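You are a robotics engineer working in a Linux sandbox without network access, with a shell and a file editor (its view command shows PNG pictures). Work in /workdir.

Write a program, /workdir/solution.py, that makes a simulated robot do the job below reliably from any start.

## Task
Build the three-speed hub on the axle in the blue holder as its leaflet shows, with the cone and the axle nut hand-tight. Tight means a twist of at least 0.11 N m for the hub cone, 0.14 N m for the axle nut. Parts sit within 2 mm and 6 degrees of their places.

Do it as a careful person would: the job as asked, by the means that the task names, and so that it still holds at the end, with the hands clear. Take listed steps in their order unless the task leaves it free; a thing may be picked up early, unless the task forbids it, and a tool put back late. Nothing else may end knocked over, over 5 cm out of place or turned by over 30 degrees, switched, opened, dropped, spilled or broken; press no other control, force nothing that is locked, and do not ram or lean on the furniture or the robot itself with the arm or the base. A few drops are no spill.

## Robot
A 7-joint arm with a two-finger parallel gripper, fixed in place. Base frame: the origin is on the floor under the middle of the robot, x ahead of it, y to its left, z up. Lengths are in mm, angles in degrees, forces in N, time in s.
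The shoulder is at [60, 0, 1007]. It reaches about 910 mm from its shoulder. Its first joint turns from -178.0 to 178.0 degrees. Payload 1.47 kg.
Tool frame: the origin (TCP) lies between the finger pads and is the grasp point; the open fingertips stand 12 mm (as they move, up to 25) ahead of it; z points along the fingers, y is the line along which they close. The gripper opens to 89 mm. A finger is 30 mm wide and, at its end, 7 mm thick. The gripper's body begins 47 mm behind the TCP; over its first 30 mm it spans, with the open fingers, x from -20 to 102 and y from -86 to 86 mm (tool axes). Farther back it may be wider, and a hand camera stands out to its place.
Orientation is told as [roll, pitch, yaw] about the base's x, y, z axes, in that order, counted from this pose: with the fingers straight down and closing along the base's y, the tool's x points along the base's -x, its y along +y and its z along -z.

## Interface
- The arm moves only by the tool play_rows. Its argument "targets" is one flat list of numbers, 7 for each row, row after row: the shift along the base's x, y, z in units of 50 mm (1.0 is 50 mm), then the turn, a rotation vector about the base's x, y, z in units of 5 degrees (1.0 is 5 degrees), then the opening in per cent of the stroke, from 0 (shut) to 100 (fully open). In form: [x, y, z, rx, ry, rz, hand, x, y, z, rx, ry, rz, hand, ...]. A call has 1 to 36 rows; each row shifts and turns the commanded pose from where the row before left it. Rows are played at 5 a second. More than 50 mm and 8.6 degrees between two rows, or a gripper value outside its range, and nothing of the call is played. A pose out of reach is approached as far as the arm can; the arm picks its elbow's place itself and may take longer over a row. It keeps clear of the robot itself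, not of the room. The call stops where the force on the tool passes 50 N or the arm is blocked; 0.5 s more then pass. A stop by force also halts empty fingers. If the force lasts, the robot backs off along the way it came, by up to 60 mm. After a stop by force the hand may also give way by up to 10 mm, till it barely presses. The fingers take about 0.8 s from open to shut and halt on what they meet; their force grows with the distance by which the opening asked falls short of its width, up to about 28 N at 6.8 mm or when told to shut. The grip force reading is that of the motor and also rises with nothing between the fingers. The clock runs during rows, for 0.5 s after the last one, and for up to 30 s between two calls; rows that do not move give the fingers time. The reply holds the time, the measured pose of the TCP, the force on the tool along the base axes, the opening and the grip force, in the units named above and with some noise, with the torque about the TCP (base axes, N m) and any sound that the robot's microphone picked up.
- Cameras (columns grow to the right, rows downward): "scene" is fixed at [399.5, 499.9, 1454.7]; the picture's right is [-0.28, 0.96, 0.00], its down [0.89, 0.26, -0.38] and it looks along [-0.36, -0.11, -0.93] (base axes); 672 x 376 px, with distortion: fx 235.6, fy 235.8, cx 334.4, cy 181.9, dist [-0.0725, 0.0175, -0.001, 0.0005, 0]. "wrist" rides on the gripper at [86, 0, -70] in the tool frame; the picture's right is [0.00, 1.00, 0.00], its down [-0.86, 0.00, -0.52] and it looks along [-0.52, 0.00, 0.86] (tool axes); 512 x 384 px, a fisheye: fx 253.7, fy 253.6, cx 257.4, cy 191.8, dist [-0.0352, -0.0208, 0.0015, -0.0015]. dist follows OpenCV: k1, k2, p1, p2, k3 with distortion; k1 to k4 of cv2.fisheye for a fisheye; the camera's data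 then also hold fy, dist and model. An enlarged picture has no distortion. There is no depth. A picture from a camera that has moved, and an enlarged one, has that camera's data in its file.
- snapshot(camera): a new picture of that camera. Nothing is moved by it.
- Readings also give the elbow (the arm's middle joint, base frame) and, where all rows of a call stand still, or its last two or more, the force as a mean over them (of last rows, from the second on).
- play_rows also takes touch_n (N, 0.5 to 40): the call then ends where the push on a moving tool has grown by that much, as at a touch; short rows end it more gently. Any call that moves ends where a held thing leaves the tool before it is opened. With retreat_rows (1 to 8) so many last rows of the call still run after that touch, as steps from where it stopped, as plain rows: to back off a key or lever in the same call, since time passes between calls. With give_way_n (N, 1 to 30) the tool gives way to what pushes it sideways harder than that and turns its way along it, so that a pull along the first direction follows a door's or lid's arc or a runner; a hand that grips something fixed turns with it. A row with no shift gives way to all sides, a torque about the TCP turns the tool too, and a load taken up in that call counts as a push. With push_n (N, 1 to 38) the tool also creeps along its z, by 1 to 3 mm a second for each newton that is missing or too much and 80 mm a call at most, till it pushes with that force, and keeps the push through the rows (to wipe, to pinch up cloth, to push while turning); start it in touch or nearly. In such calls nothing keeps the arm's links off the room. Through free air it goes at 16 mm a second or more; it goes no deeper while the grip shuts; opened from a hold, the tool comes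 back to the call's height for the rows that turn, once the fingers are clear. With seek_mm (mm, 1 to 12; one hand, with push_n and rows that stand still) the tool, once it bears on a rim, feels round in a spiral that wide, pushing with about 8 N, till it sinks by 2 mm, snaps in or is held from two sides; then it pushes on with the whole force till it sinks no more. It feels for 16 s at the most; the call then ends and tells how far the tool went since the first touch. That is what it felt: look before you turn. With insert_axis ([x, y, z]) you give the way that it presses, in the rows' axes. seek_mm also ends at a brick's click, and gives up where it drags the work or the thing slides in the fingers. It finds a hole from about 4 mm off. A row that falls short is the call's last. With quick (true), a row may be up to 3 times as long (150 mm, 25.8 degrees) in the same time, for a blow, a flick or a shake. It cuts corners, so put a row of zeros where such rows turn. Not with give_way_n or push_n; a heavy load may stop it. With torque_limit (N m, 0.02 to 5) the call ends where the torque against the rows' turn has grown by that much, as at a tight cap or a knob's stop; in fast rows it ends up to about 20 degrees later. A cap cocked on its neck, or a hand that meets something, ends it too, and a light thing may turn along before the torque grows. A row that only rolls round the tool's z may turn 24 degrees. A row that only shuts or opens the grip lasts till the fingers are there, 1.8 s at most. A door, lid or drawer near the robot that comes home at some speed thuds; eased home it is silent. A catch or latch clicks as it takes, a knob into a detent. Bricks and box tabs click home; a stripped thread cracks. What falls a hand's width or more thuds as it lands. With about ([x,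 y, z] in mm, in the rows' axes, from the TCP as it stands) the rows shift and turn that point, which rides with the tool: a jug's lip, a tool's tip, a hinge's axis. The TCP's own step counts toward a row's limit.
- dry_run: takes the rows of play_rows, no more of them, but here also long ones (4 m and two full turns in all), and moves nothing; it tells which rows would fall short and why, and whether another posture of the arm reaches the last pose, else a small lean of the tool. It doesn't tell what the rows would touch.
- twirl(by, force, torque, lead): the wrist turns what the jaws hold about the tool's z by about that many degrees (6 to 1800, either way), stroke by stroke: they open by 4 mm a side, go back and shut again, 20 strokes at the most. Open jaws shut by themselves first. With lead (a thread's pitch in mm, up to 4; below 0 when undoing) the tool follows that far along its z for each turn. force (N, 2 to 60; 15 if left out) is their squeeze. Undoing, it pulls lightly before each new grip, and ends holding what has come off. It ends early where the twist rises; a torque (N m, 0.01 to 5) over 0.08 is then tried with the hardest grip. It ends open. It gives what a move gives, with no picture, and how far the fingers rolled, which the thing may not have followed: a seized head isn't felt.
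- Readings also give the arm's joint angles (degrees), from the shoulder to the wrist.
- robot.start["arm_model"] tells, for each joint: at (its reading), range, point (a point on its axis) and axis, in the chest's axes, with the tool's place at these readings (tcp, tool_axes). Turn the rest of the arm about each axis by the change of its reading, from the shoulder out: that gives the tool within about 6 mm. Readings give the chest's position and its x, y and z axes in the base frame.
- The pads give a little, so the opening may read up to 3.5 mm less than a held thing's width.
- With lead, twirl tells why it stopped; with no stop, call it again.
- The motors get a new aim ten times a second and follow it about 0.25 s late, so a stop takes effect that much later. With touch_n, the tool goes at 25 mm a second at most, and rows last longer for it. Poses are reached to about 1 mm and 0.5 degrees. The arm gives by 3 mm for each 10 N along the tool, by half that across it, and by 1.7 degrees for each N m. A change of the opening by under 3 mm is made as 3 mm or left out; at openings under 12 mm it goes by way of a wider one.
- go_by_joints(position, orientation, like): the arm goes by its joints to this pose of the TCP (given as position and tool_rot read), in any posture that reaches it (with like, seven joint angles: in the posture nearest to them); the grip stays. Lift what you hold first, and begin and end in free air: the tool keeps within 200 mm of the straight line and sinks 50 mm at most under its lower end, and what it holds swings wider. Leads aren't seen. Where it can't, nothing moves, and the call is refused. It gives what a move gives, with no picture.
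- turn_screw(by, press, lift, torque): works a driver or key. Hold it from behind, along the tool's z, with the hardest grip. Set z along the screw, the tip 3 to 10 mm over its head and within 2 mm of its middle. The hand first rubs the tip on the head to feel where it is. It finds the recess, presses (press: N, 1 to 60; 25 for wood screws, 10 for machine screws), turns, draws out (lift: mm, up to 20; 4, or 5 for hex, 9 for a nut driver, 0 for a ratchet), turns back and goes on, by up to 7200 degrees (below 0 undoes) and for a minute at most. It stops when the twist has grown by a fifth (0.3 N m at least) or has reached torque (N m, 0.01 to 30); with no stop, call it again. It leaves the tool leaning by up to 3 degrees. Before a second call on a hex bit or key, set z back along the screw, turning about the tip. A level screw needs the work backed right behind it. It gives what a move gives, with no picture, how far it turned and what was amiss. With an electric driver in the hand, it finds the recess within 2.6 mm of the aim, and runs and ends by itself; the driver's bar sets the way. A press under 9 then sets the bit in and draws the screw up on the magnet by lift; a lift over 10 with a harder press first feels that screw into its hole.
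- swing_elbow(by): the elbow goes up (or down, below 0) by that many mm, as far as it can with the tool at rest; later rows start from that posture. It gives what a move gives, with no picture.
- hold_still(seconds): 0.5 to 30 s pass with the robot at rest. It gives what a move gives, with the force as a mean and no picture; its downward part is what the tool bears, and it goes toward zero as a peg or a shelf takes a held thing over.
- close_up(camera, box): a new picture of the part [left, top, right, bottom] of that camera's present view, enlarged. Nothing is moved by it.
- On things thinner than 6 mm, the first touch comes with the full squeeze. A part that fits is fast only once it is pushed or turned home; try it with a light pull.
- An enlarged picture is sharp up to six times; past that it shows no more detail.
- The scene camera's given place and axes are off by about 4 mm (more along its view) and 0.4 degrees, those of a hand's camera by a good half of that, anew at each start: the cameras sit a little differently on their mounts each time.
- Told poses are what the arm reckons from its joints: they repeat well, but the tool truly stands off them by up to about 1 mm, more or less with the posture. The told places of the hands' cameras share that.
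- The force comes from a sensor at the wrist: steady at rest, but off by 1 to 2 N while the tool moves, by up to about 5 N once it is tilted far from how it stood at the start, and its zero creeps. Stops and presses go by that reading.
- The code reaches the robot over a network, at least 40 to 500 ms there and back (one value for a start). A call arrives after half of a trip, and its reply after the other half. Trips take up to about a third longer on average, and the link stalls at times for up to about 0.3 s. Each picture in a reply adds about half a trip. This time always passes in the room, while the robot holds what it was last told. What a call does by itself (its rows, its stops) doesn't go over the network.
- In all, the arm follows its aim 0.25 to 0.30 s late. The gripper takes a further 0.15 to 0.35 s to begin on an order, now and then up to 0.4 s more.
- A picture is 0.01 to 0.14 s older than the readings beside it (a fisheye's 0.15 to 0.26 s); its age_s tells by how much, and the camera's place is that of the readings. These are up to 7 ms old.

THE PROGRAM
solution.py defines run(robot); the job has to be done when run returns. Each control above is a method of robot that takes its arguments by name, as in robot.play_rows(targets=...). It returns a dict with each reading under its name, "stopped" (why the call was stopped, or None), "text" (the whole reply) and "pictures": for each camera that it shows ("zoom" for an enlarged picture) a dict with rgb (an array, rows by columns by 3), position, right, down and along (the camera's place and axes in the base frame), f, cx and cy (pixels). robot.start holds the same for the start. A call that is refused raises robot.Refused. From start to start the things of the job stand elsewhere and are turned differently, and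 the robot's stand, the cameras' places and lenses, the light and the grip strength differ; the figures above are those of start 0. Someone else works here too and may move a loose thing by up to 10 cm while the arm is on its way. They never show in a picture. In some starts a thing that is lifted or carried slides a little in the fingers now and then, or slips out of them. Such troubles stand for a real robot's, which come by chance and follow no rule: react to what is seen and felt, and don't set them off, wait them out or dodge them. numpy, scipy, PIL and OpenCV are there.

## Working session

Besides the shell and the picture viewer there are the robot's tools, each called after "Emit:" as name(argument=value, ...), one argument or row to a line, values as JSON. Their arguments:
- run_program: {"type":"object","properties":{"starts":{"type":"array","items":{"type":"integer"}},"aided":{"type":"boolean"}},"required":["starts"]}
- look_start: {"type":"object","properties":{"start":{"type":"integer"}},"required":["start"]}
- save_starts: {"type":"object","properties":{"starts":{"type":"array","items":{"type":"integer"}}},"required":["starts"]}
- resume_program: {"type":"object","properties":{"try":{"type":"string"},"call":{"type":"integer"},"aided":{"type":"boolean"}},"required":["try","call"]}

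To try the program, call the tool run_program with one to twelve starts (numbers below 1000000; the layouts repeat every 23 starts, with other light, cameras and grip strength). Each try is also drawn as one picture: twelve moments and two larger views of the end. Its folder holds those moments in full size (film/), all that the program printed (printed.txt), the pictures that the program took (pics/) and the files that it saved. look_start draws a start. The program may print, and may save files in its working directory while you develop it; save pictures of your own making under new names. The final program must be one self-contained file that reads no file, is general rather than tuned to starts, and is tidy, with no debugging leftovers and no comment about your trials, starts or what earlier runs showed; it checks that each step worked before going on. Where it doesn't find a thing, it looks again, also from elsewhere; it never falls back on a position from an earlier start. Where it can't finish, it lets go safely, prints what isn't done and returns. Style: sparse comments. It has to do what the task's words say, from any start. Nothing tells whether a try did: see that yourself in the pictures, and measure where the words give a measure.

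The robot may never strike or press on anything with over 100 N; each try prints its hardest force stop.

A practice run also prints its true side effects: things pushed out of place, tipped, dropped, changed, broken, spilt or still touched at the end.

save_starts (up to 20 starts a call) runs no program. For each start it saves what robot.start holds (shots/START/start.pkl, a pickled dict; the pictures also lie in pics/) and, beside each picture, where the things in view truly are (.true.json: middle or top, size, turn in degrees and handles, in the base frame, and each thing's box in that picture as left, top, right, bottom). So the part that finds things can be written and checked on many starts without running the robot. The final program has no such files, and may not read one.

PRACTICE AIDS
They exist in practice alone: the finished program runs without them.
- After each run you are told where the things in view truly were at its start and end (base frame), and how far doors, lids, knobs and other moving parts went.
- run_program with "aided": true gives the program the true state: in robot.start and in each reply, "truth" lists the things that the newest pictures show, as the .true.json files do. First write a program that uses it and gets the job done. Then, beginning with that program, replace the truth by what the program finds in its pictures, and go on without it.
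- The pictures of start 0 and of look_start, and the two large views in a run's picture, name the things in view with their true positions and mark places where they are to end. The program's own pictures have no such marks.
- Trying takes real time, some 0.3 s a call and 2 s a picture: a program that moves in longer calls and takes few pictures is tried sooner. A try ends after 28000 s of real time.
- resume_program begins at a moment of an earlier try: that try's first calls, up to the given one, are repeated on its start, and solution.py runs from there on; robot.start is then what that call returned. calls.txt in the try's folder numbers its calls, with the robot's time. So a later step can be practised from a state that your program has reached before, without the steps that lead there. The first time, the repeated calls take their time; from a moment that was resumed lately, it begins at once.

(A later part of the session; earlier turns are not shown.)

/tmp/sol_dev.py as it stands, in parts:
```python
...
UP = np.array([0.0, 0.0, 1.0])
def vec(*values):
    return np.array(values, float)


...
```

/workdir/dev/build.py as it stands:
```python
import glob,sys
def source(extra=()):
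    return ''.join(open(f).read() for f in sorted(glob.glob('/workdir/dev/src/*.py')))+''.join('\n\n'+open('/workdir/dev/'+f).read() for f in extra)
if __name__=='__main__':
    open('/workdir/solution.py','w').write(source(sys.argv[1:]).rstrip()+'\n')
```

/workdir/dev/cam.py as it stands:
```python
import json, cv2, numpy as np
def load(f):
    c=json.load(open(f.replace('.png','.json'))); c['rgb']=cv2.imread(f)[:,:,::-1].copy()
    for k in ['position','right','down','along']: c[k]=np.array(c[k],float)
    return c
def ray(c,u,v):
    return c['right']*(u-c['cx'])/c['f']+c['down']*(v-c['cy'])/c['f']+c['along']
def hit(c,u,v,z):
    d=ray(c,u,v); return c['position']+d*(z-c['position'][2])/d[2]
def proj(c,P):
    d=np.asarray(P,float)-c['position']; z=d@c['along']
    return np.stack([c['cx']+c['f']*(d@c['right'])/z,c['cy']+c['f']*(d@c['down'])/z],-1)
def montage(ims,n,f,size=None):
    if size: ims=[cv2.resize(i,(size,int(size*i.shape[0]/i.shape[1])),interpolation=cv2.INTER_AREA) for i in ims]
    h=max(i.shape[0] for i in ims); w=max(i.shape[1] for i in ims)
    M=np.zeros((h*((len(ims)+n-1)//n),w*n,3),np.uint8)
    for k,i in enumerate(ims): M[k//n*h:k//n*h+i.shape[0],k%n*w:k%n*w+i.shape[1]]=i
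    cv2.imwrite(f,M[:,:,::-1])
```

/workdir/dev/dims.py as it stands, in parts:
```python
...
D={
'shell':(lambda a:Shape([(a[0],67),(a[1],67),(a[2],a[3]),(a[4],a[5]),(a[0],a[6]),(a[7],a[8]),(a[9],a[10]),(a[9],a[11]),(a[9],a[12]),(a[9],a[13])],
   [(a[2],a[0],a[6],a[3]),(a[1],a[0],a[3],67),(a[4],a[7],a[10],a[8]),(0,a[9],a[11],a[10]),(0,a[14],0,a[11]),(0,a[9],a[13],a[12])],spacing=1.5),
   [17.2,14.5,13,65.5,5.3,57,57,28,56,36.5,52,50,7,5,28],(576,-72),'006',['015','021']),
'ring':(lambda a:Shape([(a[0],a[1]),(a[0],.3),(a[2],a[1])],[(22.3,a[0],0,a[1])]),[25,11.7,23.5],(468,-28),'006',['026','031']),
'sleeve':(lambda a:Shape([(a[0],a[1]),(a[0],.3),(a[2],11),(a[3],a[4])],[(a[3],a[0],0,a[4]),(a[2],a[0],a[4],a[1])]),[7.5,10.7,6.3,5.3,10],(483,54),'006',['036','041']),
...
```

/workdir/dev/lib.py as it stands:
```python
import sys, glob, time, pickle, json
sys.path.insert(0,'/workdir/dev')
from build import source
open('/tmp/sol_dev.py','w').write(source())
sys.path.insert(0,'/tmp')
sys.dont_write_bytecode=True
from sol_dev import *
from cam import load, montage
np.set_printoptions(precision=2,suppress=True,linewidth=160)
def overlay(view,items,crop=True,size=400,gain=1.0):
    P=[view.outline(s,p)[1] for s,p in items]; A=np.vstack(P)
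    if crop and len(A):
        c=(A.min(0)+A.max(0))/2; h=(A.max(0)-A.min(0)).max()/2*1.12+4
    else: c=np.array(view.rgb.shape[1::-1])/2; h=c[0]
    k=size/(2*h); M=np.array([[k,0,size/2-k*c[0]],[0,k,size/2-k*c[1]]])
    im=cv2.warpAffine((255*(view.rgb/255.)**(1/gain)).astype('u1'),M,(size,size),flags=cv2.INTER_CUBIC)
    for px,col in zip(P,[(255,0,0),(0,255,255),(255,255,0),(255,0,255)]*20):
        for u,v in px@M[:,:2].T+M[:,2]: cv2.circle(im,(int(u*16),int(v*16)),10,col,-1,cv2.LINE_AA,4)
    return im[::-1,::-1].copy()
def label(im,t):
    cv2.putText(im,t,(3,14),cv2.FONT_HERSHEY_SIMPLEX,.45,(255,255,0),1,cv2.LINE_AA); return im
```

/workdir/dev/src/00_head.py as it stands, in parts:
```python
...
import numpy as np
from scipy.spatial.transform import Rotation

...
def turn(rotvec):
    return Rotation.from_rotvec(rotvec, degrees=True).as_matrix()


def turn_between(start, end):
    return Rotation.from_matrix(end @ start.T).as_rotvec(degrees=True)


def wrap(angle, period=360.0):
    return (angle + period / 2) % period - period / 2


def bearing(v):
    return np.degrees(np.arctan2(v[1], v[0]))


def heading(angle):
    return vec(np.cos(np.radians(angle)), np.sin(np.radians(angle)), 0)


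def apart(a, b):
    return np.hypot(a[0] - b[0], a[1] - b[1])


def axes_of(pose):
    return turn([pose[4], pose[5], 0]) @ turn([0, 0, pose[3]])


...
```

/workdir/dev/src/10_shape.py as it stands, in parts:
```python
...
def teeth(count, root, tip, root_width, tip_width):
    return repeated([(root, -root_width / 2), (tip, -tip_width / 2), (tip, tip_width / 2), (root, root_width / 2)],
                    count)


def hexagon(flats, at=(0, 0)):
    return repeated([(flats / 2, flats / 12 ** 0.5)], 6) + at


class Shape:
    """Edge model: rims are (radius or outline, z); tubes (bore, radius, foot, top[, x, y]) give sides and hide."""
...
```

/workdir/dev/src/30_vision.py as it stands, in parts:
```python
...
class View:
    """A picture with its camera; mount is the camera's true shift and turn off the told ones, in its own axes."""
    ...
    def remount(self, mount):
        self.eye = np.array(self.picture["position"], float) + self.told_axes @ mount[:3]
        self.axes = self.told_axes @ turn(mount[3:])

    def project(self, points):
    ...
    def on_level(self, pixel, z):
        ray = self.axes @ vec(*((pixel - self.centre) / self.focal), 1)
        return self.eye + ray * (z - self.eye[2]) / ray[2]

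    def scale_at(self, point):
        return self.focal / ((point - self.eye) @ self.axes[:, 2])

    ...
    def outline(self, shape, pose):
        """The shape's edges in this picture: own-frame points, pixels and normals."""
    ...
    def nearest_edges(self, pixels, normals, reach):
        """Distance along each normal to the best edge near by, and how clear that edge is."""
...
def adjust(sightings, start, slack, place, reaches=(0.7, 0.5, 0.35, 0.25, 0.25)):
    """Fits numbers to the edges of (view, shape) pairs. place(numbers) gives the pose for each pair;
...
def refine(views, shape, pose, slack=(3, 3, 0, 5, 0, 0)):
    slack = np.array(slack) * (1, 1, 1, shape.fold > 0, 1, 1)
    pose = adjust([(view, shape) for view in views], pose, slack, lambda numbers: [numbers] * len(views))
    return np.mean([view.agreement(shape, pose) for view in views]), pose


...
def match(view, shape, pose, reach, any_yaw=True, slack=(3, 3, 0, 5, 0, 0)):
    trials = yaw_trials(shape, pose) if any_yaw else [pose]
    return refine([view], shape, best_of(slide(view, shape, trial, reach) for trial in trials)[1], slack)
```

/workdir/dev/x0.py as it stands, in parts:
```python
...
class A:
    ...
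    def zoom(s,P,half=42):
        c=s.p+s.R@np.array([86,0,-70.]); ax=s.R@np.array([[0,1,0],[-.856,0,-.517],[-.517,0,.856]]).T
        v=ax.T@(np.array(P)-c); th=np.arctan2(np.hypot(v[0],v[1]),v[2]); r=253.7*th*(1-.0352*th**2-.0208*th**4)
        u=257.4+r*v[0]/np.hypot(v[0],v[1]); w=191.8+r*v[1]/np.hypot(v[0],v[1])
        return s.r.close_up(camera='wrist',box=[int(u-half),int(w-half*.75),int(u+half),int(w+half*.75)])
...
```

View /tmp/a.png

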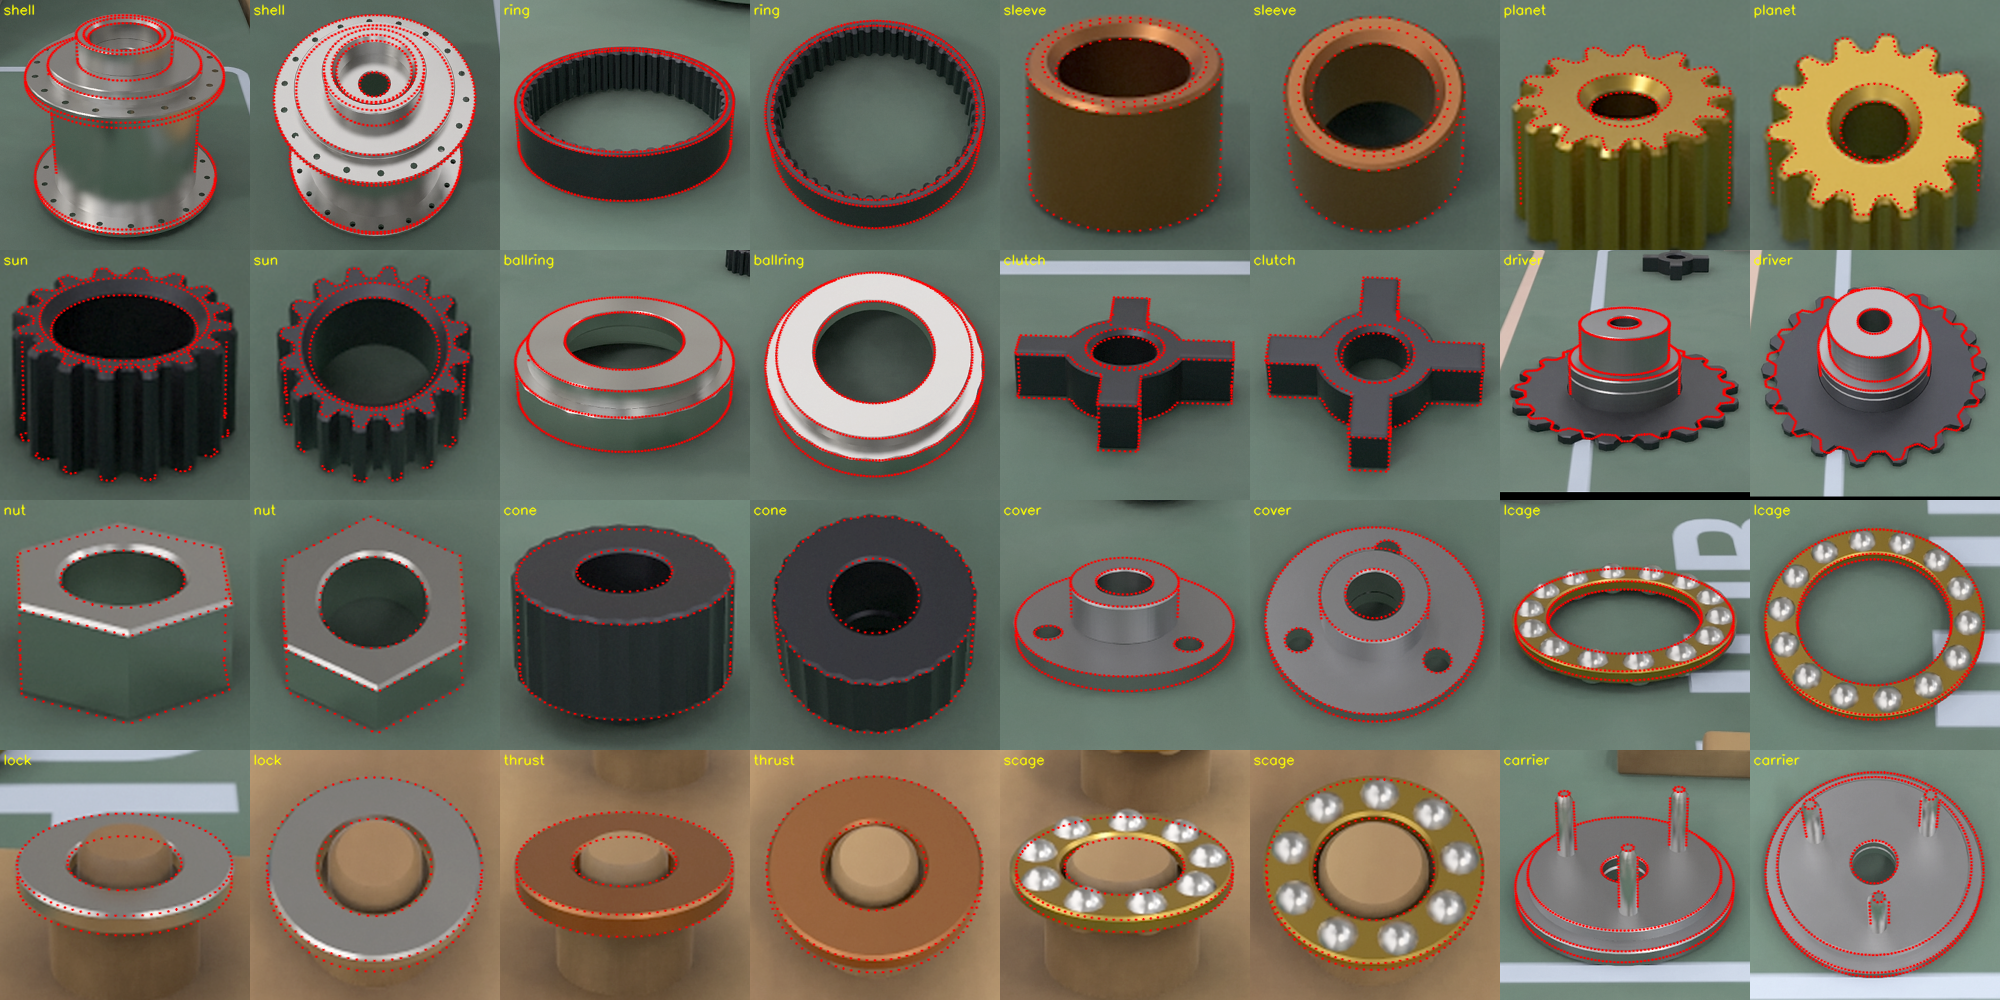

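```bash
cd /workdir/dev; cat > src/40_arm.py <<'E'
# ---- Arm ----

CAMERA = vec(86, 0, -70)
PALM = 47.0
STROKE = 88.8


class Trouble(Exception):
    pass


def tip_reach(width):
    """How far the fingertips stand ahead of the TCP at this opening."""
    return np.sqrt(54.67 ** 2 - ((width - 18.8) / 2) ** 2) - 29.87


def hand_axes(facing, lean=0.0):
    """Fingers down with the camera on the side of facing; lean swings the fingertips to that side."""
    return turn([0, 0, facing]) @ turn([0, -lean, 0]) @ np.diag([1.0, -1.0, -1.0])


class Arm:
    def __init__(self, robot):
        self.robot = robot
        self.mount = np.zeros(6)
        self.note(robot.start)
        self.aim, self.aim_axes = self.at.copy(), self.axes.copy()
        self.opening = STROKE
        joints = np.array(robot.start["arm_model"]["point"])
        self.shoulder = joints[0] + robot.start["chest position"]
        self.span = np.linalg.norm(joints[3] - joints[1]) + np.linalg.norm(joints[5] - joints[3])
        hand = np.array(robot.start["arm_model"]["tcp"]) - joints[5]
        self.hand_length = abs(hand @ robot.start["arm_model"]["axis"][6])
        self.hand_offset = np.sqrt(hand @ hand - self.hand_length ** 2)

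    def note(self, reply):
        self.reply = reply
        self.at = np.array(reply["position"], float)
        self.axes = Rotation.from_euler("xyz", reply["tool_rot"], degrees=True).as_matrix() @ hand_axes(180)
        self.force = np.array(reply["force"], float)
        self.width = reply["grip_width"]
        self.joints = reply["joint angles"]
        self.stopped = reply["stopped"]

    def call(self, control, **arguments):
        """Runs a control after which the commanded pose is where the tool stands."""
        self.note(getattr(self.robot, control)(**arguments))
        self.aim, self.aim_axes = self.at.copy(), self.axes.copy()

    def outward(self, point):
        return bearing(point[:2] - self.shoulder[:2])

    def wrist_angle(self, at, axes):
        return wrap(self.outward(at - self.hand_length * axes[:, 2]) - bearing(axes[:, 1]) - 90)

    def stretch(self, at, axes):
        """Distance from the shoulder to the wrist."""
        flange = at - self.hand_length * axes[:, 2] - self.shoulder
        along = flange @ axes[:, 2]
        return np.hypot(along, np.sqrt(max(flange @ flange - along ** 2, 0)) - self.hand_offset)

    def reaches(self, at, axes, spare=6.0):
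        return 120 < self.stretch(at, axes) < self.span - spare and abs(self.wrist_angle(at, axes)) < 160

    def follow(self, poses, step=40.0, rest=0, **options):
        """Plays straight rows through (position, axes) poses; tells whether the call was stopped."""
        rows, at, axes = [], self.aim, self.aim_axes
        hand = float(np.clip(100 * self.opening / STROKE, 0, 100))
        for next_at, next_axes in poses:
            shift, swing = next_at - at, turn_between(axes, next_axes)
            count = int(max(1, np.ceil(np.linalg.norm(shift) / step), np.ceil(np.linalg.norm(swing) / 8)))
            rows += [[*(shift / count / 50), *(swing / count / 5), hand]] * count
            at, axes = next_at, next_axes
        rows += [[0, 0, 0, 0, 0, 0, hand]] * rest
        for batch in np.array_split(rows, -(-len(rows) // 36)):
            self.note(self.robot.play_rows(targets=batch.ravel().tolist(), **options))
            if self.stopped:
                break
        if self.stopped and shift.any():
            at = at + shift * ((self.at - at) @ shift) / (shift @ shift)
        if np.linalg.norm(self.at - at) > 4 or np.linalg.norm(turn_between(self.axes, axes)) > 2:
            at, axes = self.at, self.axes
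        self.aim, self.aim_axes = np.array(at, float), axes
        return bool(self.stopped)

    def move(self, at, axes=None, **options):
        return self.follow([(np.array(at, float), self.aim_axes if axes is None else axes)], **options)

    def shift(self, by, **options):
        return self.move(self.aim + by, **options)

    def trust_readings(self, share):
        self.aim = self.aim + share * (self.at - self.aim)
        self.aim_axes = turn(share * turn_between(self.aim_axes, self.axes)) @ self.aim_axes

    def swing_to(self, start, end):
        """Poses between two poses that turn the wrist the way its range allows."""
        (at, axes), (end_at, end_axes) = start, end
        facing, end_facing = bearing(axes[:, 1]) + 90, bearing(end_axes[:, 1]) + 90
        lean, end_lean = np.degrees(np.arcsin([axes[2, 0], end_axes[2, 0]]))
        rough = (wrap(self.outward(end_at) - self.outward(at))
                 + self.wrist_angle(at, axes) - self.wrist_angle(end_at, end_axes))
        swing = rough + wrap(end_facing - facing - rough)
        count = int(max(1, np.linalg.norm(end_at - at) // 30 + 1, np.hypot(swing, end_lean - lean) // 7.5 + 1))
        return [(at + (end_at - at) * k, hand_axes(facing + swing * k, lean + (end_lean - lean) * k))
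                for k in np.arange(1, count) / count] + [end]

    def grip(self, opening):
        self.opening = float(np.clip(opening, 0, STROKE))
        self.move(self.aim, rest=2)

    def settle(self, at, axes, within=0.3, tries=8):
        """Comes down on a pose until it stands there; the joints stick at shorter steps."""
        bias = np.zeros(3)
        for attempt in range(tries):
            dodge = heading(self.outward(at) + 90) * 2.0 * (attempt > 0)
            self.follow([(at + bias + dodge + 3 * UP, axes), (at + bias + 1.5 * UP, axes), (at + bias, axes)], rest=1)
            if apart(self.at, at) < within * (1 + attempt / tries):
                break
            bias -= (self.at - at) / (attempt + 1.5)

    def snapshot(self, camera):
        return View(self.robot.snapshot(camera=camera)["pictures"][camera], self.mount * (camera == "wrist"))

    def look(self, points, margin):
        """An enlarged wrist picture round these points."""
        lens = self.robot.start["pictures"]["wrist"]
        camera_axes = self.axes @ np.array([[0, 1, 0], [-0.856, 0, -0.517], [-0.517, 0, 0.856]]).T
        wide = View(dict(lens, position=self.at + self.axes @ CAMERA, right=camera_axes[:, 0],
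                         down=camera_axes[:, 1], along=camera_axes[:, 2]), self.mount)
        rim = np.vstack([camera_axes.T[:2], -camera_axes.T[:2]]) * margin
        pixels = wide.project((np.atleast_2d(points)[:, None] + rim).reshape(-1, 3))
        middle, half = (pixels.min(0) + pixels.max(0)) / 2, max(np.ptp(pixels, axis=0).max() / 2, 42)
        size = np.array(wide.rgb.shape[1::-1])
        middle = np.clip(middle, 30, size - 30)
        box = [int(v) for v in (*np.maximum(middle - half, 0), *np.minimum(middle + half, size))]
        view = View(self.robot.close_up(camera="wrist", box=box)["pictures"]["zoom"], self.mount)
        view.screens.append(self.finger_screen())
        return view

    def finger_screen(self):
        at, axes, half, tip = self.at, self.axes, self.width / 2, tip_reach(self.width)

        def hides(points, eye):
            start = (points - at) @ axes
            rays = (eye - at) @ axes - start + 1e-9
            hidden = np.zeros(points.shape[:-1], bool)
            for near, far in ((half - 0.3, half + 14), (-half + 0.3, -half - 14)):
                a, b = (vec(-16.5, near, -60) - start) / rays, (vec(16.5, far, tip + 0.5) - start) / rays
                hidden |= np.maximum(a, b).min(-1) > np.maximum(np.minimum(a, b).max(-1), 0)
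            return hidden

        return hides


E
cat > t_cal.py <<'E'
def run(robot):
    import pickle
    arm=Arm(robot); L=open('log.txt','w')
    H=vec(539,186.6,891); az=arm.outward(H)
    arm.call('go_by_joints',position=[*(H[:2]-60*heading(az)[:2]),1080],orientation=[0,0,wrap(az-180)],like=[az,0,0,90,0,90,0])
    def go(at,ax): arm.follow(arm.swing_to((arm.aim,arm.aim_axes),(at,ax)),rest=2); print(np.round(arm.at-at,1),arm.joints,file=L); arm.trust_readings(.3)
    for dz in (35,90):
        for f in (-150,-100,-50,0,50,100,150)[::1 if dz==35 else -2]:
            go(H+dz*UP,hand_axes(az+f)); arm.look([H,H-110*UP],18)
    for f in (-120,0,120):
        go(H+20*UP+45*heading(az+f),hand_axes(az+f)); arm.look([H,H-110*UP],18)
    for l in (-20,20):
        go(H+40*UP,hand_axes(az,l)); arm.look([H,H-110*UP],18)
    n0=0
    for k in range(12):
        go(H+vec(-30+7*k,25*(-1)**k,70),hand_axes(az)); t=arm.reply['time']
        arm.settle(H+40*UP,hand_axes(az)); e=arm.at-H-40*UP; t=arm.reply['time']-t
        arm.shift(-6*UP,step=1.5,touch_n=3); e2=arm.at-H-34*UP
        arm.shift(-40*UP,step=5,touch_n=3); e3=arm.at-H+6*UP
        print('settle',round(t,1),e.round(1),e2.round(1),e3.round(1),file=L)
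        arm.shift(70*UP)
    L.close()
E
python3 build.py t_cal.py
```

```text
(no output)
```

Emit:
run_program(
  starts=[6],
  aided=true,
)

```text
start 6: the program ran to its end; ended at 224 s after 121 calls; force stops 0; side effects: none; picture: runs/009_start6/film.png
truly, at the start (base frame, mm): small ball cage middle [362.0, 403.0, 761.0], turned -94.0 degrees; sprocket driver middle [494.0, 493.0, 753.0], turned 12.0 degrees; large ball cage middle [386.0, 193.0, 743.0], turned -82.0 degrees; ball ring middle [539.0, 315.0, 747.0], turned 139.0 degrees; clutch sleeve middle [483.0, 54.0, 745.0], turned 73.0 degrees; sliding clutch middle [636.0, 466.0, 744.0], turned -93.0 degrees; planet carrier middle [385.0, 478.0, 751.0], turned 64.0 degrees; sun gear middle [619.0, 271.0, 744.0], turned -4.0 degrees; planet gear middle [465.0, 121.0, 744.0], turned -59.0 degrees; planet gear middle [459.0, 219.0, 744.0], turned -132.0 degrees; planet gear middle [332.0, 104.0, 744.0], turned -125.0 degrees; gear ring middle [468.0, -28.0, 746.0], turned 75.0 degrees; carrier cover middle [408.0, 103.0, 745.0], turned -130.0 degrees; thrust washer middle [355.0, 311.0, 760.0], turned -94.0 degrees; hub shell middle [576.0, -72.0, 774.0], turned -136.0 degrees; small ball cage middle [358.0, 357.0, 761.0], turned -94.0 degrees
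truly, at the end (base frame, mm): small ball cage middle [362.0, 403.0, 761.0], turned -94.0 degrees; sprocket driver middle [494.0, 493.0, 753.0], turned 12.0 degrees; large ball cage middle [386.0, 193.0, 743.0], turned -82.0 degrees; ball ring middle [539.0, 315.0, 747.0], turned 139.0 degrees; clutch sleeve middle [483.0, 54.0, 745.0], turned 73.0 degrees; sliding clutch middle [636.0, 466.0, 744.0], turned -93.0 degrees; planet carrier middle [385.0, 478.0, 751.0], turned 64.0 degrees; sun gear middle [619.0, 271.0, 744.0], turned -4.0 degrees; planet gear middle [465.0, 121.0, 744.0], turned -59.0 degrees; planet gear middle [459.0, 219.0, 744.0], turned -132.0 degrees; planet gear middle [332.0, 104.0, 744.0], turned -125.0 degrees; gear ring middle [468.0, -28.0, 746.0], turned 75.0 degrees; carrier cover middle [408.0, 103.0, 745.0], turned -130.0 degrees; thrust washer middle [355.0, 311.0, 760.0], turned -94.0 degrees; hub shell middle [576.0, -72.0, 774.0], turned -136.0 degrees; small ball cage middle [358.0, 357.0, 761.0], turned -94.0 degrees
```

```bash
cd /workdir/dev; R=../runs/009_start6; cat $R/log.txt; cat > cal.py <<'E'
from lib import *
def rect(a,b): return np.array([(a,b),(-a,b),(-a,-b),(a,-b)],float)
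def holder(a):
    return Shape([(a[0],151),(a[1],a[2]),(a[3],a[4]),(a[3],a[5])],[(0,a[1],52,a[2]),(0,a[0]+.5,a[2],151),(0,a[3],a[5],a[4])])
A0=np.array([3.2,4.75,149.3,11,44,33])
if __name__=='__main__':
    V=[View(load(f)) for f in sorted(glob.glob('../runs/009_start6/pics/*zoom.png'))]
    sh=holder(A0); ims=[]
    for v in V:
        s,p=match(v,sh,vec(539,186.6,740,0,0,0),9,slack=(5,5,5,0,1,1)); print(round(s,2),p); ims.append(overlay(v,[(sh,p)],crop=False,size=400,gain=1.4))
    montage(ims[::2],4,'/tmp/a.png')
E
python3 cal.py
```

```text
[-0.2  0.3 -0.1] [24.4, 10.6, -3.4, 110.9, 1.0, 58.5, 149.1]
[ 0.2  0.5 -0.1] [20.8, 10.6, 0.6, 110.8, -0.3, 58.6, 100.4]
[ 0.2  0.6 -0.3] [17.0, 10.7, 4.7, 110.9, -1.0, 58.5, 50.8]
[ 0.2  0.2 -0.2] [13.1, 10.7, 8.7, 110.9, -1.9, 58.5, 1.5]
[0.2 0.1 0. ] [9.1, 10.8, 12.9, 110.9, -2.6, 58.5, -48.0]
[0.1 0.3 0.3] [5.1, 11.1, 17.2, 110.8, -3.6, 58.7, -97.4]
[-0.1 -0.3  0.1] [1.0, 11.2, 21.6, 111.0, -4.8, 58.5, -146.5]
[-0.2  0.   0.3] [0.7, 8.3, 21.9, 105.1, -3.3, 67.0, -147.4]
[-0.2  0.2 -0.1] [6.8, 8.3, 15.5, 104.8, -2.5, 67.4, -48.2]
[-0.1  0.6  0.2] [12.5, 8.1, 9.3, 104.9, -1.1, 67.2, 50.6]
[-0.1  0.5  0. ] [18.2, 7.8, 3.4, 105.3, -0.6, 66.7, 150.5]
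[-0.3  0.3 -0.1] [13.8, 7.9, 3.1, 116.9, -0.4, 55.4, 115.8]
[0.7 0.4 0.1] [7.3, 20.5, 16.0, 100.6, -6.4, 59.6, 4.3]
[0.3 0.9 0.2] [-4.7, 9.2, 31.9, 116.9, -6.1, 55.2, -111.1]
[1.3 0.1 0.3] [6.6, 28.7, 19.3, 83.9, -7.7, 89.1, 5.3]
[ 1.1 -0.4  0.5] [0.8, -1.0, 20.3, 131.6, 1.5, 29.1, -1.6]
[0.5 0.7 0.6] [3.6, 5.8, 22.5, 111.5, -2.5, 62.9, 5.8]
settle 8.7 [-0.2  0.3  0.5] [-0.4 -0.1  0.5] [-0.1  0.3 -0.1]
[ 0.4 -0.3  0.2] [0.4, 3.2, 19.4, 114.4, -1.3, 62.6, -0.9]
settle 8.7 [ 0.  -0.4  0. ] [-0.4 -0.4 -0.5] [0.  0.  0.1]
[-0.2 -0.6  0. ] [4.5, 8.2, 21.2, 108.6, -3.4, 63.7, 5.7]
settle 5.3 [-0.2 -0.1 -0.5] [ 0.  -0.1  0. ] [-0.1  0.1 -0.5]
[ 0.4 -0.3  0.2] [1.3, 5.9, 18.4, 111.3, -2.2, 63.1, -0.8]
settle 1.7 [-0.2 -0.2  0.5] [-0.3  0.1 -0.7] [ 0.   0.3 -0.2]
[-0.4  0.   0.1] [5.4, 10.7, 20.1, 105.5, -4.2, 64.5, 5.6]
settle 6.9 [ 0.  -0.2 -0.2] [-0.1 -0.2  0.1] [-0.4  0.2 -0.3]
[-0.3  0.   0. ] [2.0, 8.3, 17.4, 108.3, -2.9, 63.8, -0.8]
settle 1.8 [ 0.1 -0.1  0.2] [-0.3  0.   0.3] [0. 0. 0.]
[-0.2 -0.4  0.1] [3.0, 13.5, 22.4, 102.2, -5.6, 65.4, 6.0]
settle 5.1 [-0.3  0.2  0.5] [-0.4 -0.3 -0.3] [-0.1  0.   0. ]
[ 0.2 -0.3  0.2] [-0.3, 11.1, 19.8, 104.9, -4.2, 64.6, -0.3]
settle 7.1 [-0.4  0.1  0.1] [-0.3  0.1  0. ] [0.4 0.  0. ]
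[ 0.2 -0.8  0.2] [4.2, 16.0, 21.0, 98.8, -6.2, 66.3, 5.7]
settle 5.4 [ 0.  -0.3  0. ] [-0.3 -0.3 -0.5] [ 0.4  0.  -0.6]
[-0.4 -0.6 -0.3] [0.7, 13.6, 18.6, 101.8, -4.7, 65.4, -0.5]
settle 5.3 [-0.3 -0.1  1. ] [0.  0.2 0. ] [-0.5 -0.4  0.2]
[ 0.  -0.3  0.3] [5.3, 18.6, 19.7, 95.2, -6.7, 67.4, 5.4]
settle 5.3 [ 0.2 -0.1  0.5] [ 0.   0.2 -0.2] [-0.1  0.5 -0.3]
[0.6 0.1 0.4] [-1.5, 16.7, 21.2, 97.9, -6.5, 66.6, 0.3]
settle 8.8 [-0.2  0.3  0.1] [-0.5 -0.1 -0.4] [-0.4  0.  -0.5]
0.72 [539.41 188.37 739.63   0.     0.23   0.08]
0.71 [536.37 186.96 740.21   0.     0.29   0.31]
0.65 [535.81 184.59 740.53   0.     0.03   0.44]
0.71 [536.61 182.01 739.45   0.    -0.3    0.18]
0.69 [539.44 181.49 739.87   0.    -0.34   0.02]
0.72 [541.98 183.23 739.75   0.    -0.13  -0.12]
0.72 [541.76 185.76 739.42   0.     0.05   0.02]
0.72 [541.6  186.36 739.72   0.     0.09  -0.07]
0.65 [539.99 181.84 740.62   0.    -0.31   0.  ]
0.63 [536.1  184.11 740.96   0.    -0.07   0.26]
0.72 [538.95 188.06 739.65   0.     0.26   0.07]
0.71 [537.61 189.09 738.4    0.    -0.11   0.3 ]
0.73 [535.45 181.47 738.82   0.    -0.24  -0.04]
0.69 [542.9  183.58 738.94   0.     0.02   0.01]
0.73 [535.99 181.87 739.57   0.    -0.25   0.15]
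0.66 [537.42 182.15 739.45   0.    -0.31   0.17]
```

View /tmp/a.png

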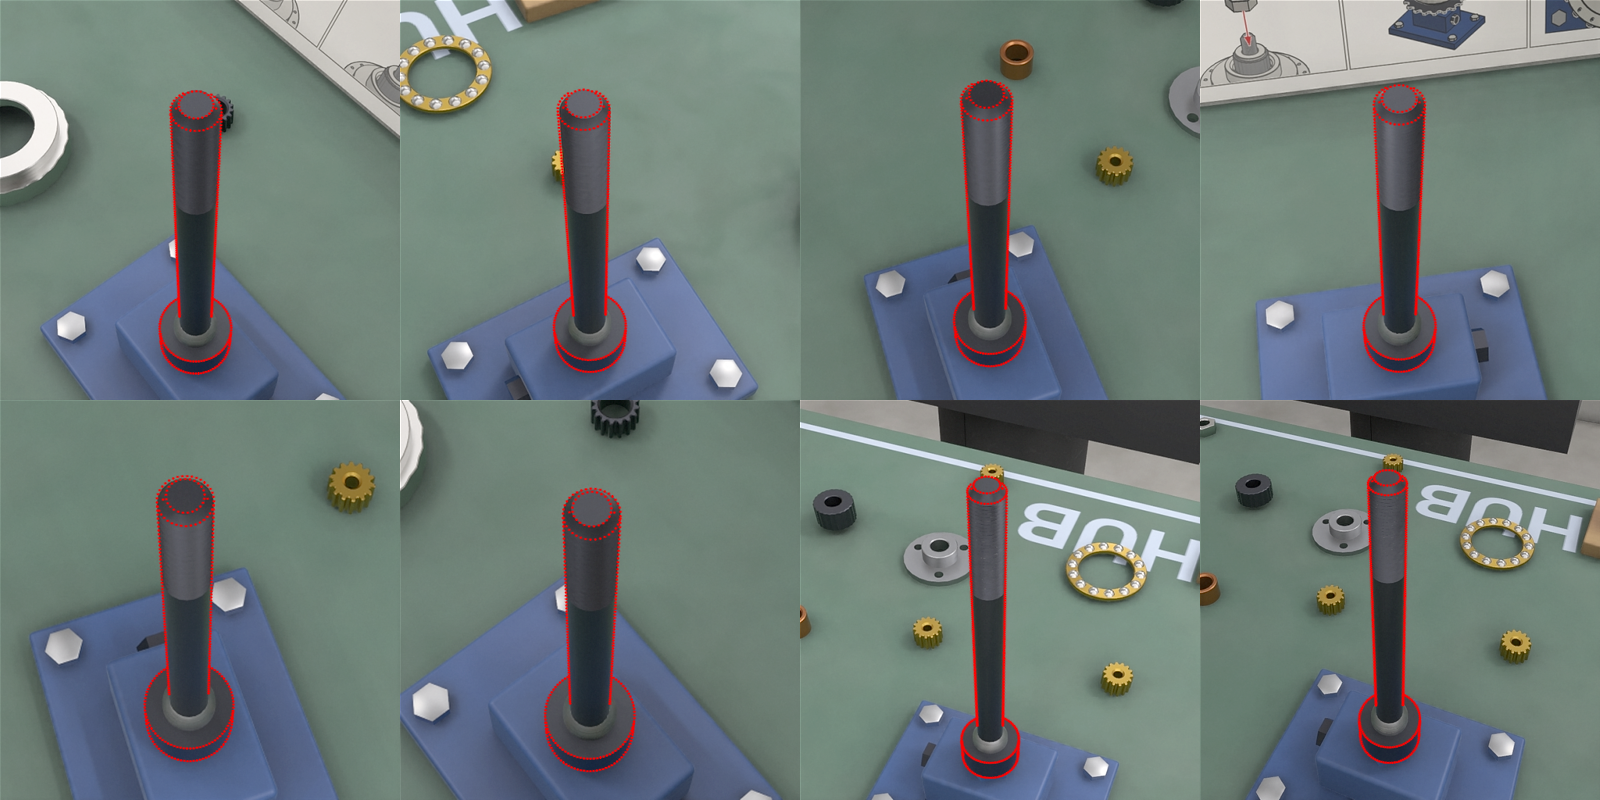

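```bash
cd /workdir/dev; cat >> src/30_vision.py <<'E'
def solve_mount(views, shape, poses):
    """The camera mount under which all views agree on one pose of the shape; gives both."""
    marks = shape.points[::10]
    seen = [view.project(marks @ axes_of(pose).T + pose[:3]) for view, pose in zip(views, poses)]
    start = np.r_[np.mean(poses, 0)[:3], poses[0][3], np.zeros(8)]
    slack = vec(20, 20, 20, 10, 0.2, 0.2, 2.5, 2.5, 2.5, 0.3, 0.3, 0.3)

    def place(numbers):
        for view in views:
            view.remount(numbers[6:])
        return [numbers[:6]] * len(views)

    def misfit(numbers):
        world = marks @ axes_of(place(numbers)[0]).T + numbers[:3]
        return np.concatenate([(view.project(world) - pixels).ravel() / 3 for view, pixels in zip(views, seen)]
                              + [(numbers - start) / slack])

    numbers = adjust([(view, shape) for view in views], least_squares(misfit, start).x, slack, place)
    return numbers[6:], numbers[:6]


E
sed -i 's/^from scipy.spatial.transform import Rotation/from scipy.optimize import least_squares\n&/' src/00_head.py
cat >> lib.py <<'E'
def close(V,sh,poses,sig):
    t=n=0
    for v,p in zip(V,poses):
        _,px,nr=v.outline(sh,p); sc=v.scale_at(p[:3]); g,w=v.nearest_edges(px,nr,max(2,2.5*sig*sc)); t+=(w*np.exp(-(g/sc/sig)**2)).sum(); n+=len(g)
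    return t/n
def descend(f,a,steps,fixed=()):
    a=np.array(a,float); b=f(a)
    for st in steps:
        for i in range(len(a)):
            if i in fixed: continue
            for sg in (1,-1):
                for _ in range(4):
                    c=a.copy(); c[i]+=sg*st; s=f(c)
                    if s>b: a,b=c,s
                    else: break
    return a,b
E
cat > cal.py <<'E'
from lib import *
def rect(a,b): return np.array([(a,b),(-a,b),(-a,-b),(a,-b)],float)
def holder(a):
    return Shape([(a[0],151),(a[1],a[2]),(a[3],a[4]),(a[3],a[5]),(a[6],a[7])]+[(hexagon(a[8],p),a[9]) for p in rect(a[10],a[11])],[(0,a[6],50,a[7]),(0,a[1],a[7],a[2]),(0,a[0]+.5,a[2],151),(0,a[3],a[5],a[4])],fold=2)
A0=np.array([3.0,4.6,149.3,11,44,33,4.75,119,10,11,24,39])
V=[View(load(f)) for f in sorted(glob.glob('../runs/009_start6/pics/*zoom.png'))]
sh=holder(A0)
P=[match(v,sh,vec(539,186.6,740,0,0,0),9,False,slack=(5,5,5,3,1,1))[1] for v in V]
m,p=solve_mount(V,sh,P); print(m,p)
a=A0
for sig,st in [(.5,[.4,.2]),(.25,[.1]),(.2,[.1,.04])]:
    a,b=descend(lambda a:close(V,holder(a),[p]*len(V),sig),a,st); sh=holder(a)
    m,p=solve_mount(V,sh,[p]*len(V)); print(a,round(b,3),m,p)
for v in V:
    s,q=refine([v],sh,p,(5,5,0,0,1,1)); print(round(s,2),(q-p)[[0,1,4,5]], (q[:3]+axes_of(q)[:,2]*151-p[:3]-axes_of(p)[:,2]*151)[:2])
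for ids in [(0,2,4,6),(1,3,5,8),(1,5,8,12),(0,3,6,14,15),(1,5,9,15),(7,8,9,10,11,12,13)]:
    W=[View(V[i].picture) for i in ids]; print(ids,*solve_mount(W,sh,[P[i] for i in ids]))
montage([overlay(v,[(sh,p)],crop=False,size=600,gain=1.4) for v in (V[4],V[14])],2,'/tmp/a.png')
E
python3 cal.py
```

```text
[-0.79 -1.18 -1.5   0.13 -0.22  0.02] [538.77 184.74 741.    -0.08  -0.05   0.1 ]
[  3.4    4.8  148.3   11.    44.2   34.     4.55 119.     9.4   10.2   24.8   38.8 ] 0.703 [-0.79 -1.14 -1.36  0.1  -0.21 -0.02] [538.75 184.73 741.22  -0.02  -0.08   0.11]
[  3.3    4.7  148.2   11.    44.3   34.1    4.55 118.7    9.4   10.1   24.8   38.8 ] 0.545 [-0.79 -0.95 -1.08  0.12 -0.21 -0.02] [538.72 184.7  741.48  -0.02  -0.11   0.13]
[  3.3    4.7  148.16  11.    44.3   34.34   4.55 118.66   9.2   10.2   24.76  38.86] 0.495 [-0.8  -0.94 -0.93  0.11 -0.2  -0.02] [538.71 184.69 741.59   0.01  -0.12   0.13]
0.63 [ 0.28  0.35  0.08 -0.07] [0.09 0.15]
0.64 [-0.13  0.02  0.15  0.  ] [-0.13 -0.37]
0.61 [0.11 0.18 0.07 0.03] [ 0.18 -0.  ]
0.61 [-0.12 -0.    0.    0.07] [ 0.06 -0.01]
0.62 [-0.04 -0.    0.    0.01] [-0.03 -0.01]
0.67 [ 0.27 -0.08 -0.03 -0.01] [ 0.24 -0.  ]
0.64 [-0.05 -0.21 -0.   -0.04] [-0.16 -0.2 ]
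0.63 [-0.14  0.15  0.04  0.02] [-0.09  0.05]
0.59 [ 0.23  0.1   0.05 -0.01] [ 0.19 -0.02]
0.6 [ 0.23  0.    0.06 -0.01] [ 0.21 -0.15]
0.63 [-0.01 -0.04  0.01 -0.01] [-0.05 -0.06]
0.65 [ 0.05  0.07  0.12 -0.04] [-0.06 -0.26]
0.67 [-0.34 -0.11 -0.02  0.09] [-0.11 -0.05]
0.63 [ 0.26 -0.25 -0.13 -0.15] [-0.13  0.1 ]
0.65 [-0.08  0.04  0.01  0.06] [0.09 0.01]
0.54 [ 0.01 -0.03  0.05  0.02] [ 0.05 -0.15]
(0, 2, 4, 6) [-0.74  0.8  -3.26  0.22 -0.2   0.06] [538.82 184.77 744.15   0.01  -0.05   0.07]
(1, 3, 5, 8) [-1.21 -2.69  2.19  0.18 -0.12 -0.14] [538.74 184.72 737.51   0.13  -0.15   0.11]
(1, 5, 8, 12) [-1.59 -1.75  1.16  0.21 -0.   -0.31] [538.78 184.61 739.43   0.26  -0.13   0.12]
(0, 3, 6, 14, 15) [-0.7  -0.55 -0.91  0.21 -0.22  0.05] [538.76 184.66 741.62  -0.14  -0.07   0.04]
(1, 5, 9, 15) [-1.34 -1.05 -0.76  0.13 -0.08 -0.1 ] [538.9  184.6  741.06   0.04  -0.16   0.05]
(7, 8, 9, 10, 11, 12, 13) [-1.06 -0.15 -2.44  0.07 -0.14 -0.1 ] [538.78 184.71 743.37   0.11  -0.1    0.11]
```

View /tmp/a.png

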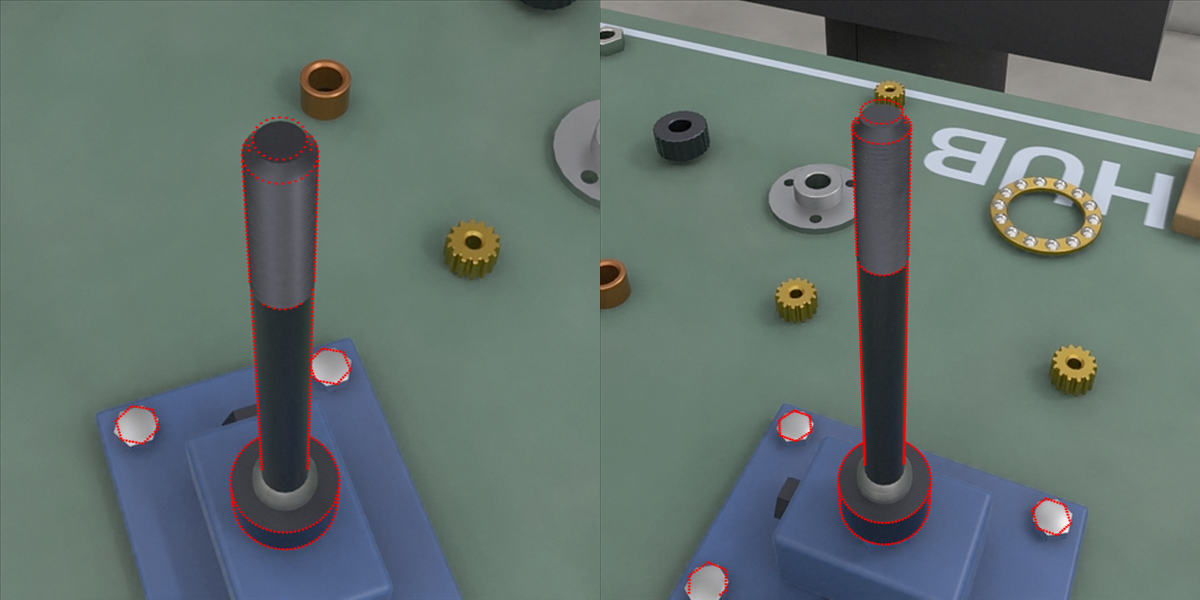

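```bash
cd /workdir/dev; python3 - <<'E'
s=open('src/30_vision.py').read()
s=s.replace('''def solve_mount(views, shape, poses):
    """The camera mount under which all views agree on one pose of the shape; gives both."""''','''def solve_mount(views, shape, poses, level):
    """The camera mount under which all views agree on one pose of the shape on that level; gives both."""''')
s=s.replace("np.r_[np.mean(poses, 0)[:3], poses[0][3], np.zeros(8)]","np.r_[np.mean(poses, 0)[:2], level, poses[0][3], np.zeros(8)]").replace("vec(20, 20, 20, 10, 0.2, 0.2,","vec(20, 20, 0.01, 10, 0.1, 0.1,")
open('src/30_vision.py','w').write(s)
E
cat > cal.py <<'E'
from lib import *
def rect(a,b): return np.array([(a,b),(-a,b),(-a,-b),(a,-b)],float)
def holder(a):
    return Shape([(a[0],151),(a[1],a[2]),(a[3],a[4]),(a[3],a[5]),(a[6],a[7]),(rect(a[12],a[13]),a[14])]+[(hexagon(a[8])[:,::-1]+p,a[9]) for p in rect(a[10],a[11])],[(0,a[6],50,a[7]),(0,a[1],a[7],a[2]),(0,a[0]+.5,a[2],150),(0,a[3],a[5],a[4])],fold=2)
A0=np.array([2.8,4.7,149.3,11,45.8,35.8,4.6,120.2,10,11.5,24,39,32.5,47.5,7.5])
V=[View(load(f)) for f in sorted(glob.glob('../runs/009_start6/pics/*zoom.png'))]
sh=holder(A0)
P=[match(v,sh,vec(539,186.6,740,0,0,0),9,False,slack=(5,5,5,3,1,1))[1] for v in V]
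m,p=solve_mount(V,sh,P,740); print(m,p)
a=A0
for sig,st in [(.5,[.4,.2]),(.25,[.1]),(.2,[.1,.04])]:
    a,b=descend(lambda a:close(V,holder(a),[p]*len(V),sig),a,st); sh=holder(a)
    m,p=solve_mount(V,sh,[p]*len(V),740); print(a,round(b,3),m,p)
print(np.array([(refine([v],sh,p,(5,5,0,0,0,0))[1]-p)[:2] for v in V]).T)
for ids in [(0,2,4,6),(1,3,5,8),(1,5,8,12),(1,5,9,15),(7,8,9,10,11,12,13)]:
    W=[View(V[i].picture) for i in ids]; print(ids,*solve_mount(W,sh,[P[i] for i in ids],740))
ims=[overlay(v,[(sh,p)],crop=False,size=500,gain=1.4) for v in (V[4],V[14])]
montage(ims,2,'/tmp/b.png')
E
python3 cal.py &
cat > dims2.py <<'E'
from dims import *
D['shell']=(lambda a:Shape([(a[0],a[15]),(a[1],a[15]),(a[2],a[3]),(a[4],a[5]),(a[7],a[8]),(a[9],a[10]),(a[9],a[11]),(a[9],a[12]),(a[9],a[13])],
   [(a[2],a[0],a[6],a[3]),(a[1],a[0],a[3],a[15]),(a[4],a[7],a[10],a[8]),(0,a[9],a[11],a[10]),(0,a[14],0,a[11]),(0,a[9],a[13],a[12])],spacing=1),
   [17.2,14.5,13,65.5,5.3,57,57,28,57.5,36.5,54.5,52,7,4.5,29,67],(576,-72),'006',['015','021'])
D['driver']=(lambda a:Shape([(a[0],a[1]),(a[2],a[1]),(a[3],a[4]),(a[0],a[4]),(teeth(20,a[5],a[6],a[7],a[8]),a[9])],[(a[2],a[0],a[4],a[1]),(0,a[3],0,a[4])],fold=20),[14.8,26,5.3,18.5,14,34,37,6.5,3.5,2],(494,493),'006',['086','092'])
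ims=[]
for run in ['006','007']:
    names=[n for n in D if D[n][3]==run]; A={n:np.array(D[n][1],float) for n in names}
    V={n:[View(load(f'../runs/{run}_start6/pics/{i}_zoom.png')) for i in D[n][4]] for n in names}
    for it,(sig,st) in enumerate([(.5,[.4,.2]),(.3,[.2,.1]),(.2,[.1,.04])]):
        S={n:D[n][0](A[n]) for n in names}
        P={n:[match(v,S[n],vec(*D[n][2],740,0,0,0),9,slack=(3,3,0,5,0,0))[1] for v in V[n]] for n in names}
        px={n:[v.project(p[:3]+UP*S[n].height) for v,p in zip(V[n],P[n])] for n in names}
        def res(m):
            r=[m/[2.5,2.5,2.5,.3,.3,.3]*.3]
            for n in names:
                Q=[]
                for v,u in zip(V[n],px[n]): v.remount(m); Q.append(v.on_level(u,740+S[n].height)[:2])
                r.append(Q[0]-Q[1])
                if n not in('nut','cone','lock'): r.append((Q[1]-D[n][2])/3)
            return np.concatenate(r)
        o=least_squares(res,np.zeros(6)); res(o.x)
        for n in names:
            P[n]=[match(v,S[n],vec(*D[n][2],740,0,0,0),9)[1] for v in V[n]]
            for k in range(2):
                A[n],b=descend(lambda a:close(V[n],D[n][0](a),P[n],sig)-.002*((a-D[n][1])**2).sum(),A[n],st); sh=D[n][0](A[n])
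                P[n]=[refine([v],sh,p)[1] for v,p in zip(V[n],P[n])]
            if it==2:
                print(n,A[n],round(b,2),(P[n][0]-P[n][1])[:2],P[n][1][:2]-D[n][2]); ims+=[label(overlay(v,[(sh,p)],size=330,gain=1.4),n) for v,p in zip(V[n],P[n]) if n in('shell','driver','carrier','ring','ballring','lcage')]
    print(run,o.x)
montage(ims,6,'/tmp/a.png')
E
python3 dims2.py; wait
```

```text
[-0.79 -1.23 -0.52  0.08 -0.21 -0.03] [538.72 184.73 740.     0.11  -0.1    0.13]
[  3.4   4.7 149.1  11.   45.8  35.8   4.6 119.8   9.6  11.5  24.8  38.8  33.7  47.7   7.1] 0.784 [-0.85 -1.6  -0.48 -0.   -0.19 -0.02] [538.78 184.71 740.01   0.02  -0.11   0.1 ]
[  3.4   4.7 149.   11.   45.8  35.9   4.6 119.6   9.7  11.4  24.9  38.9  33.8  47.8   7. ] 0.66 [-0.82 -1.81 -0.51 -0.06 -0.2  -0.02] [538.77 184.74 740.01   0.02  -0.09   0.11]
[  3.36   4.7  149.    11.    45.8   36.     4.56 119.54   9.74  11.34  24.94  38.94  33.86  47.84   7.  ] 0.623 [-0.8  -1.89 -0.53 -0.08 -0.2  -0.02] [538.76 184.74 740.01   0.03  -0.09   0.11]
[[ 0.15 -0.14  0.17  0.   -0.02  0.21 -0.17  0.    0.13  0.07  0.03 -0.04 -0.16 -0.01 -0.07  0.13]
 [ 0.22 -0.21  0.04  0.    0.04  0.01 -0.2   0.06 -0.13 -0.02  0.06 -0.23 -0.06 -0.04 -0.02 -0.04]]
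(0, 2, 4, 6) [-0.34 -1.69 -0.19 -0.04 -0.33  0.25] [538.79 184.74 740.    -0.3   -0.06   0.09]
(1, 3, 5, 8) [-1.36 -1.81 -0.37 -0.05 -0.07 -0.21] [538.77 184.71 740.     0.24  -0.15   0.1 ]
(1, 5, 8, 12) [-1.66 -1.81 -0.12 -0.05  0.02 -0.34] [538.78 184.63 740.     0.38  -0.1    0.12]
(1, 5, 9, 15) [-1.25 -1.66 -0.65 -0.04 -0.11 -0.06] [538.83 184.7  740.     0.08  -0.12   0.08]
(7, 8, 9, 10, 11, 12, 13) [-1.01 -1.75 -0.44 -0.04 -0.15 -0.09] [538.76 184.72 740.     0.12  -0.09   0.12]
shell [17.34 14.56 12.84 66.82  5.5  57.   57.22 28.4  58.16 36.3  53.76 53.04  6.74  5.04 28.16 68.04] 0.2 [-0.89  0.55] [-3.35  2.29]
ring [25.04 11.86 23.56] 0.29 [7.32 2.22] [-10.38   0.62]
sleeve [ 8.04 10.6   6.3   5.6   9.9 ] 0.68 [0.72 0.  ] [-0.76  0.29]
planet [6.2  7.7  2.04 0.9  9.   3.3  2.36 8.16] 0.81 [ 0.36 -0.19] [-1.36 -0.01]
sun [6.94 8.8  2.14 0.5  8.9  6.36 5.44 8.1 ] 0.7 [ 1.24 -1.18] [-0.36 -0.87]
ballring [26.24 16.22 15.3  29.24 10.1 ] 0.28 [-0.14 -0.4 ] [-3.44 -0.56]
clutch [10.34 17.34  3.18  7.84  5.16  5.42  7.4 ] 0.57 [ 0.82 -0.56] [-0.9   0.41]
driver [15.78 26.48  5.26 19.68 13.44 35.4  36.5   6.84  3.2   2.06] 0.38 [-0.02 -0.4 ] [-0.98 -0.69]
006 [ -1.19  -4.09 -14.68  -0.69  -0.     0.18]
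nut [16.56  7.92  4.86] 0.65 [-0.2 -0.1] [-0.35  0.08]
cone [11.14 14.4   4.84  4.14 14.2 ] 0.78 [ 0.16 -0.09] [ 2.23 -1.35]
cover [19.96  3.    9.8   9.94  5.04  2.44 14.54] 0.74 [ 0.49 -0.19] [-0.18  0.41]
lcage [21.7   3.78 15.14  1.9 ] 0.79 [ 0.18 -0.47] [-0.37  0.01]
lock [ 9.76 20.86  4.94 19.52] 0.72 [0.05 0.55] [-0.41  1.12]
thrust [10.7  21.24  4.5  19.44] 0.78 [-0.22  0.39] [0.17 0.52]
scage [12.2  21.84  6.74 20.6 ] 0.85 [-0.15 -0.1 ] [0.36 0.27]
carrier [24.3   2.34 21.3   5.54  5.    2.   14.6  21.1   1.  ] 0.62 [ 0.1  -0.81] [0.12 0.05]
007 [-0.46 -2.89  3.77 -0.   -0.03 -0.01]
```

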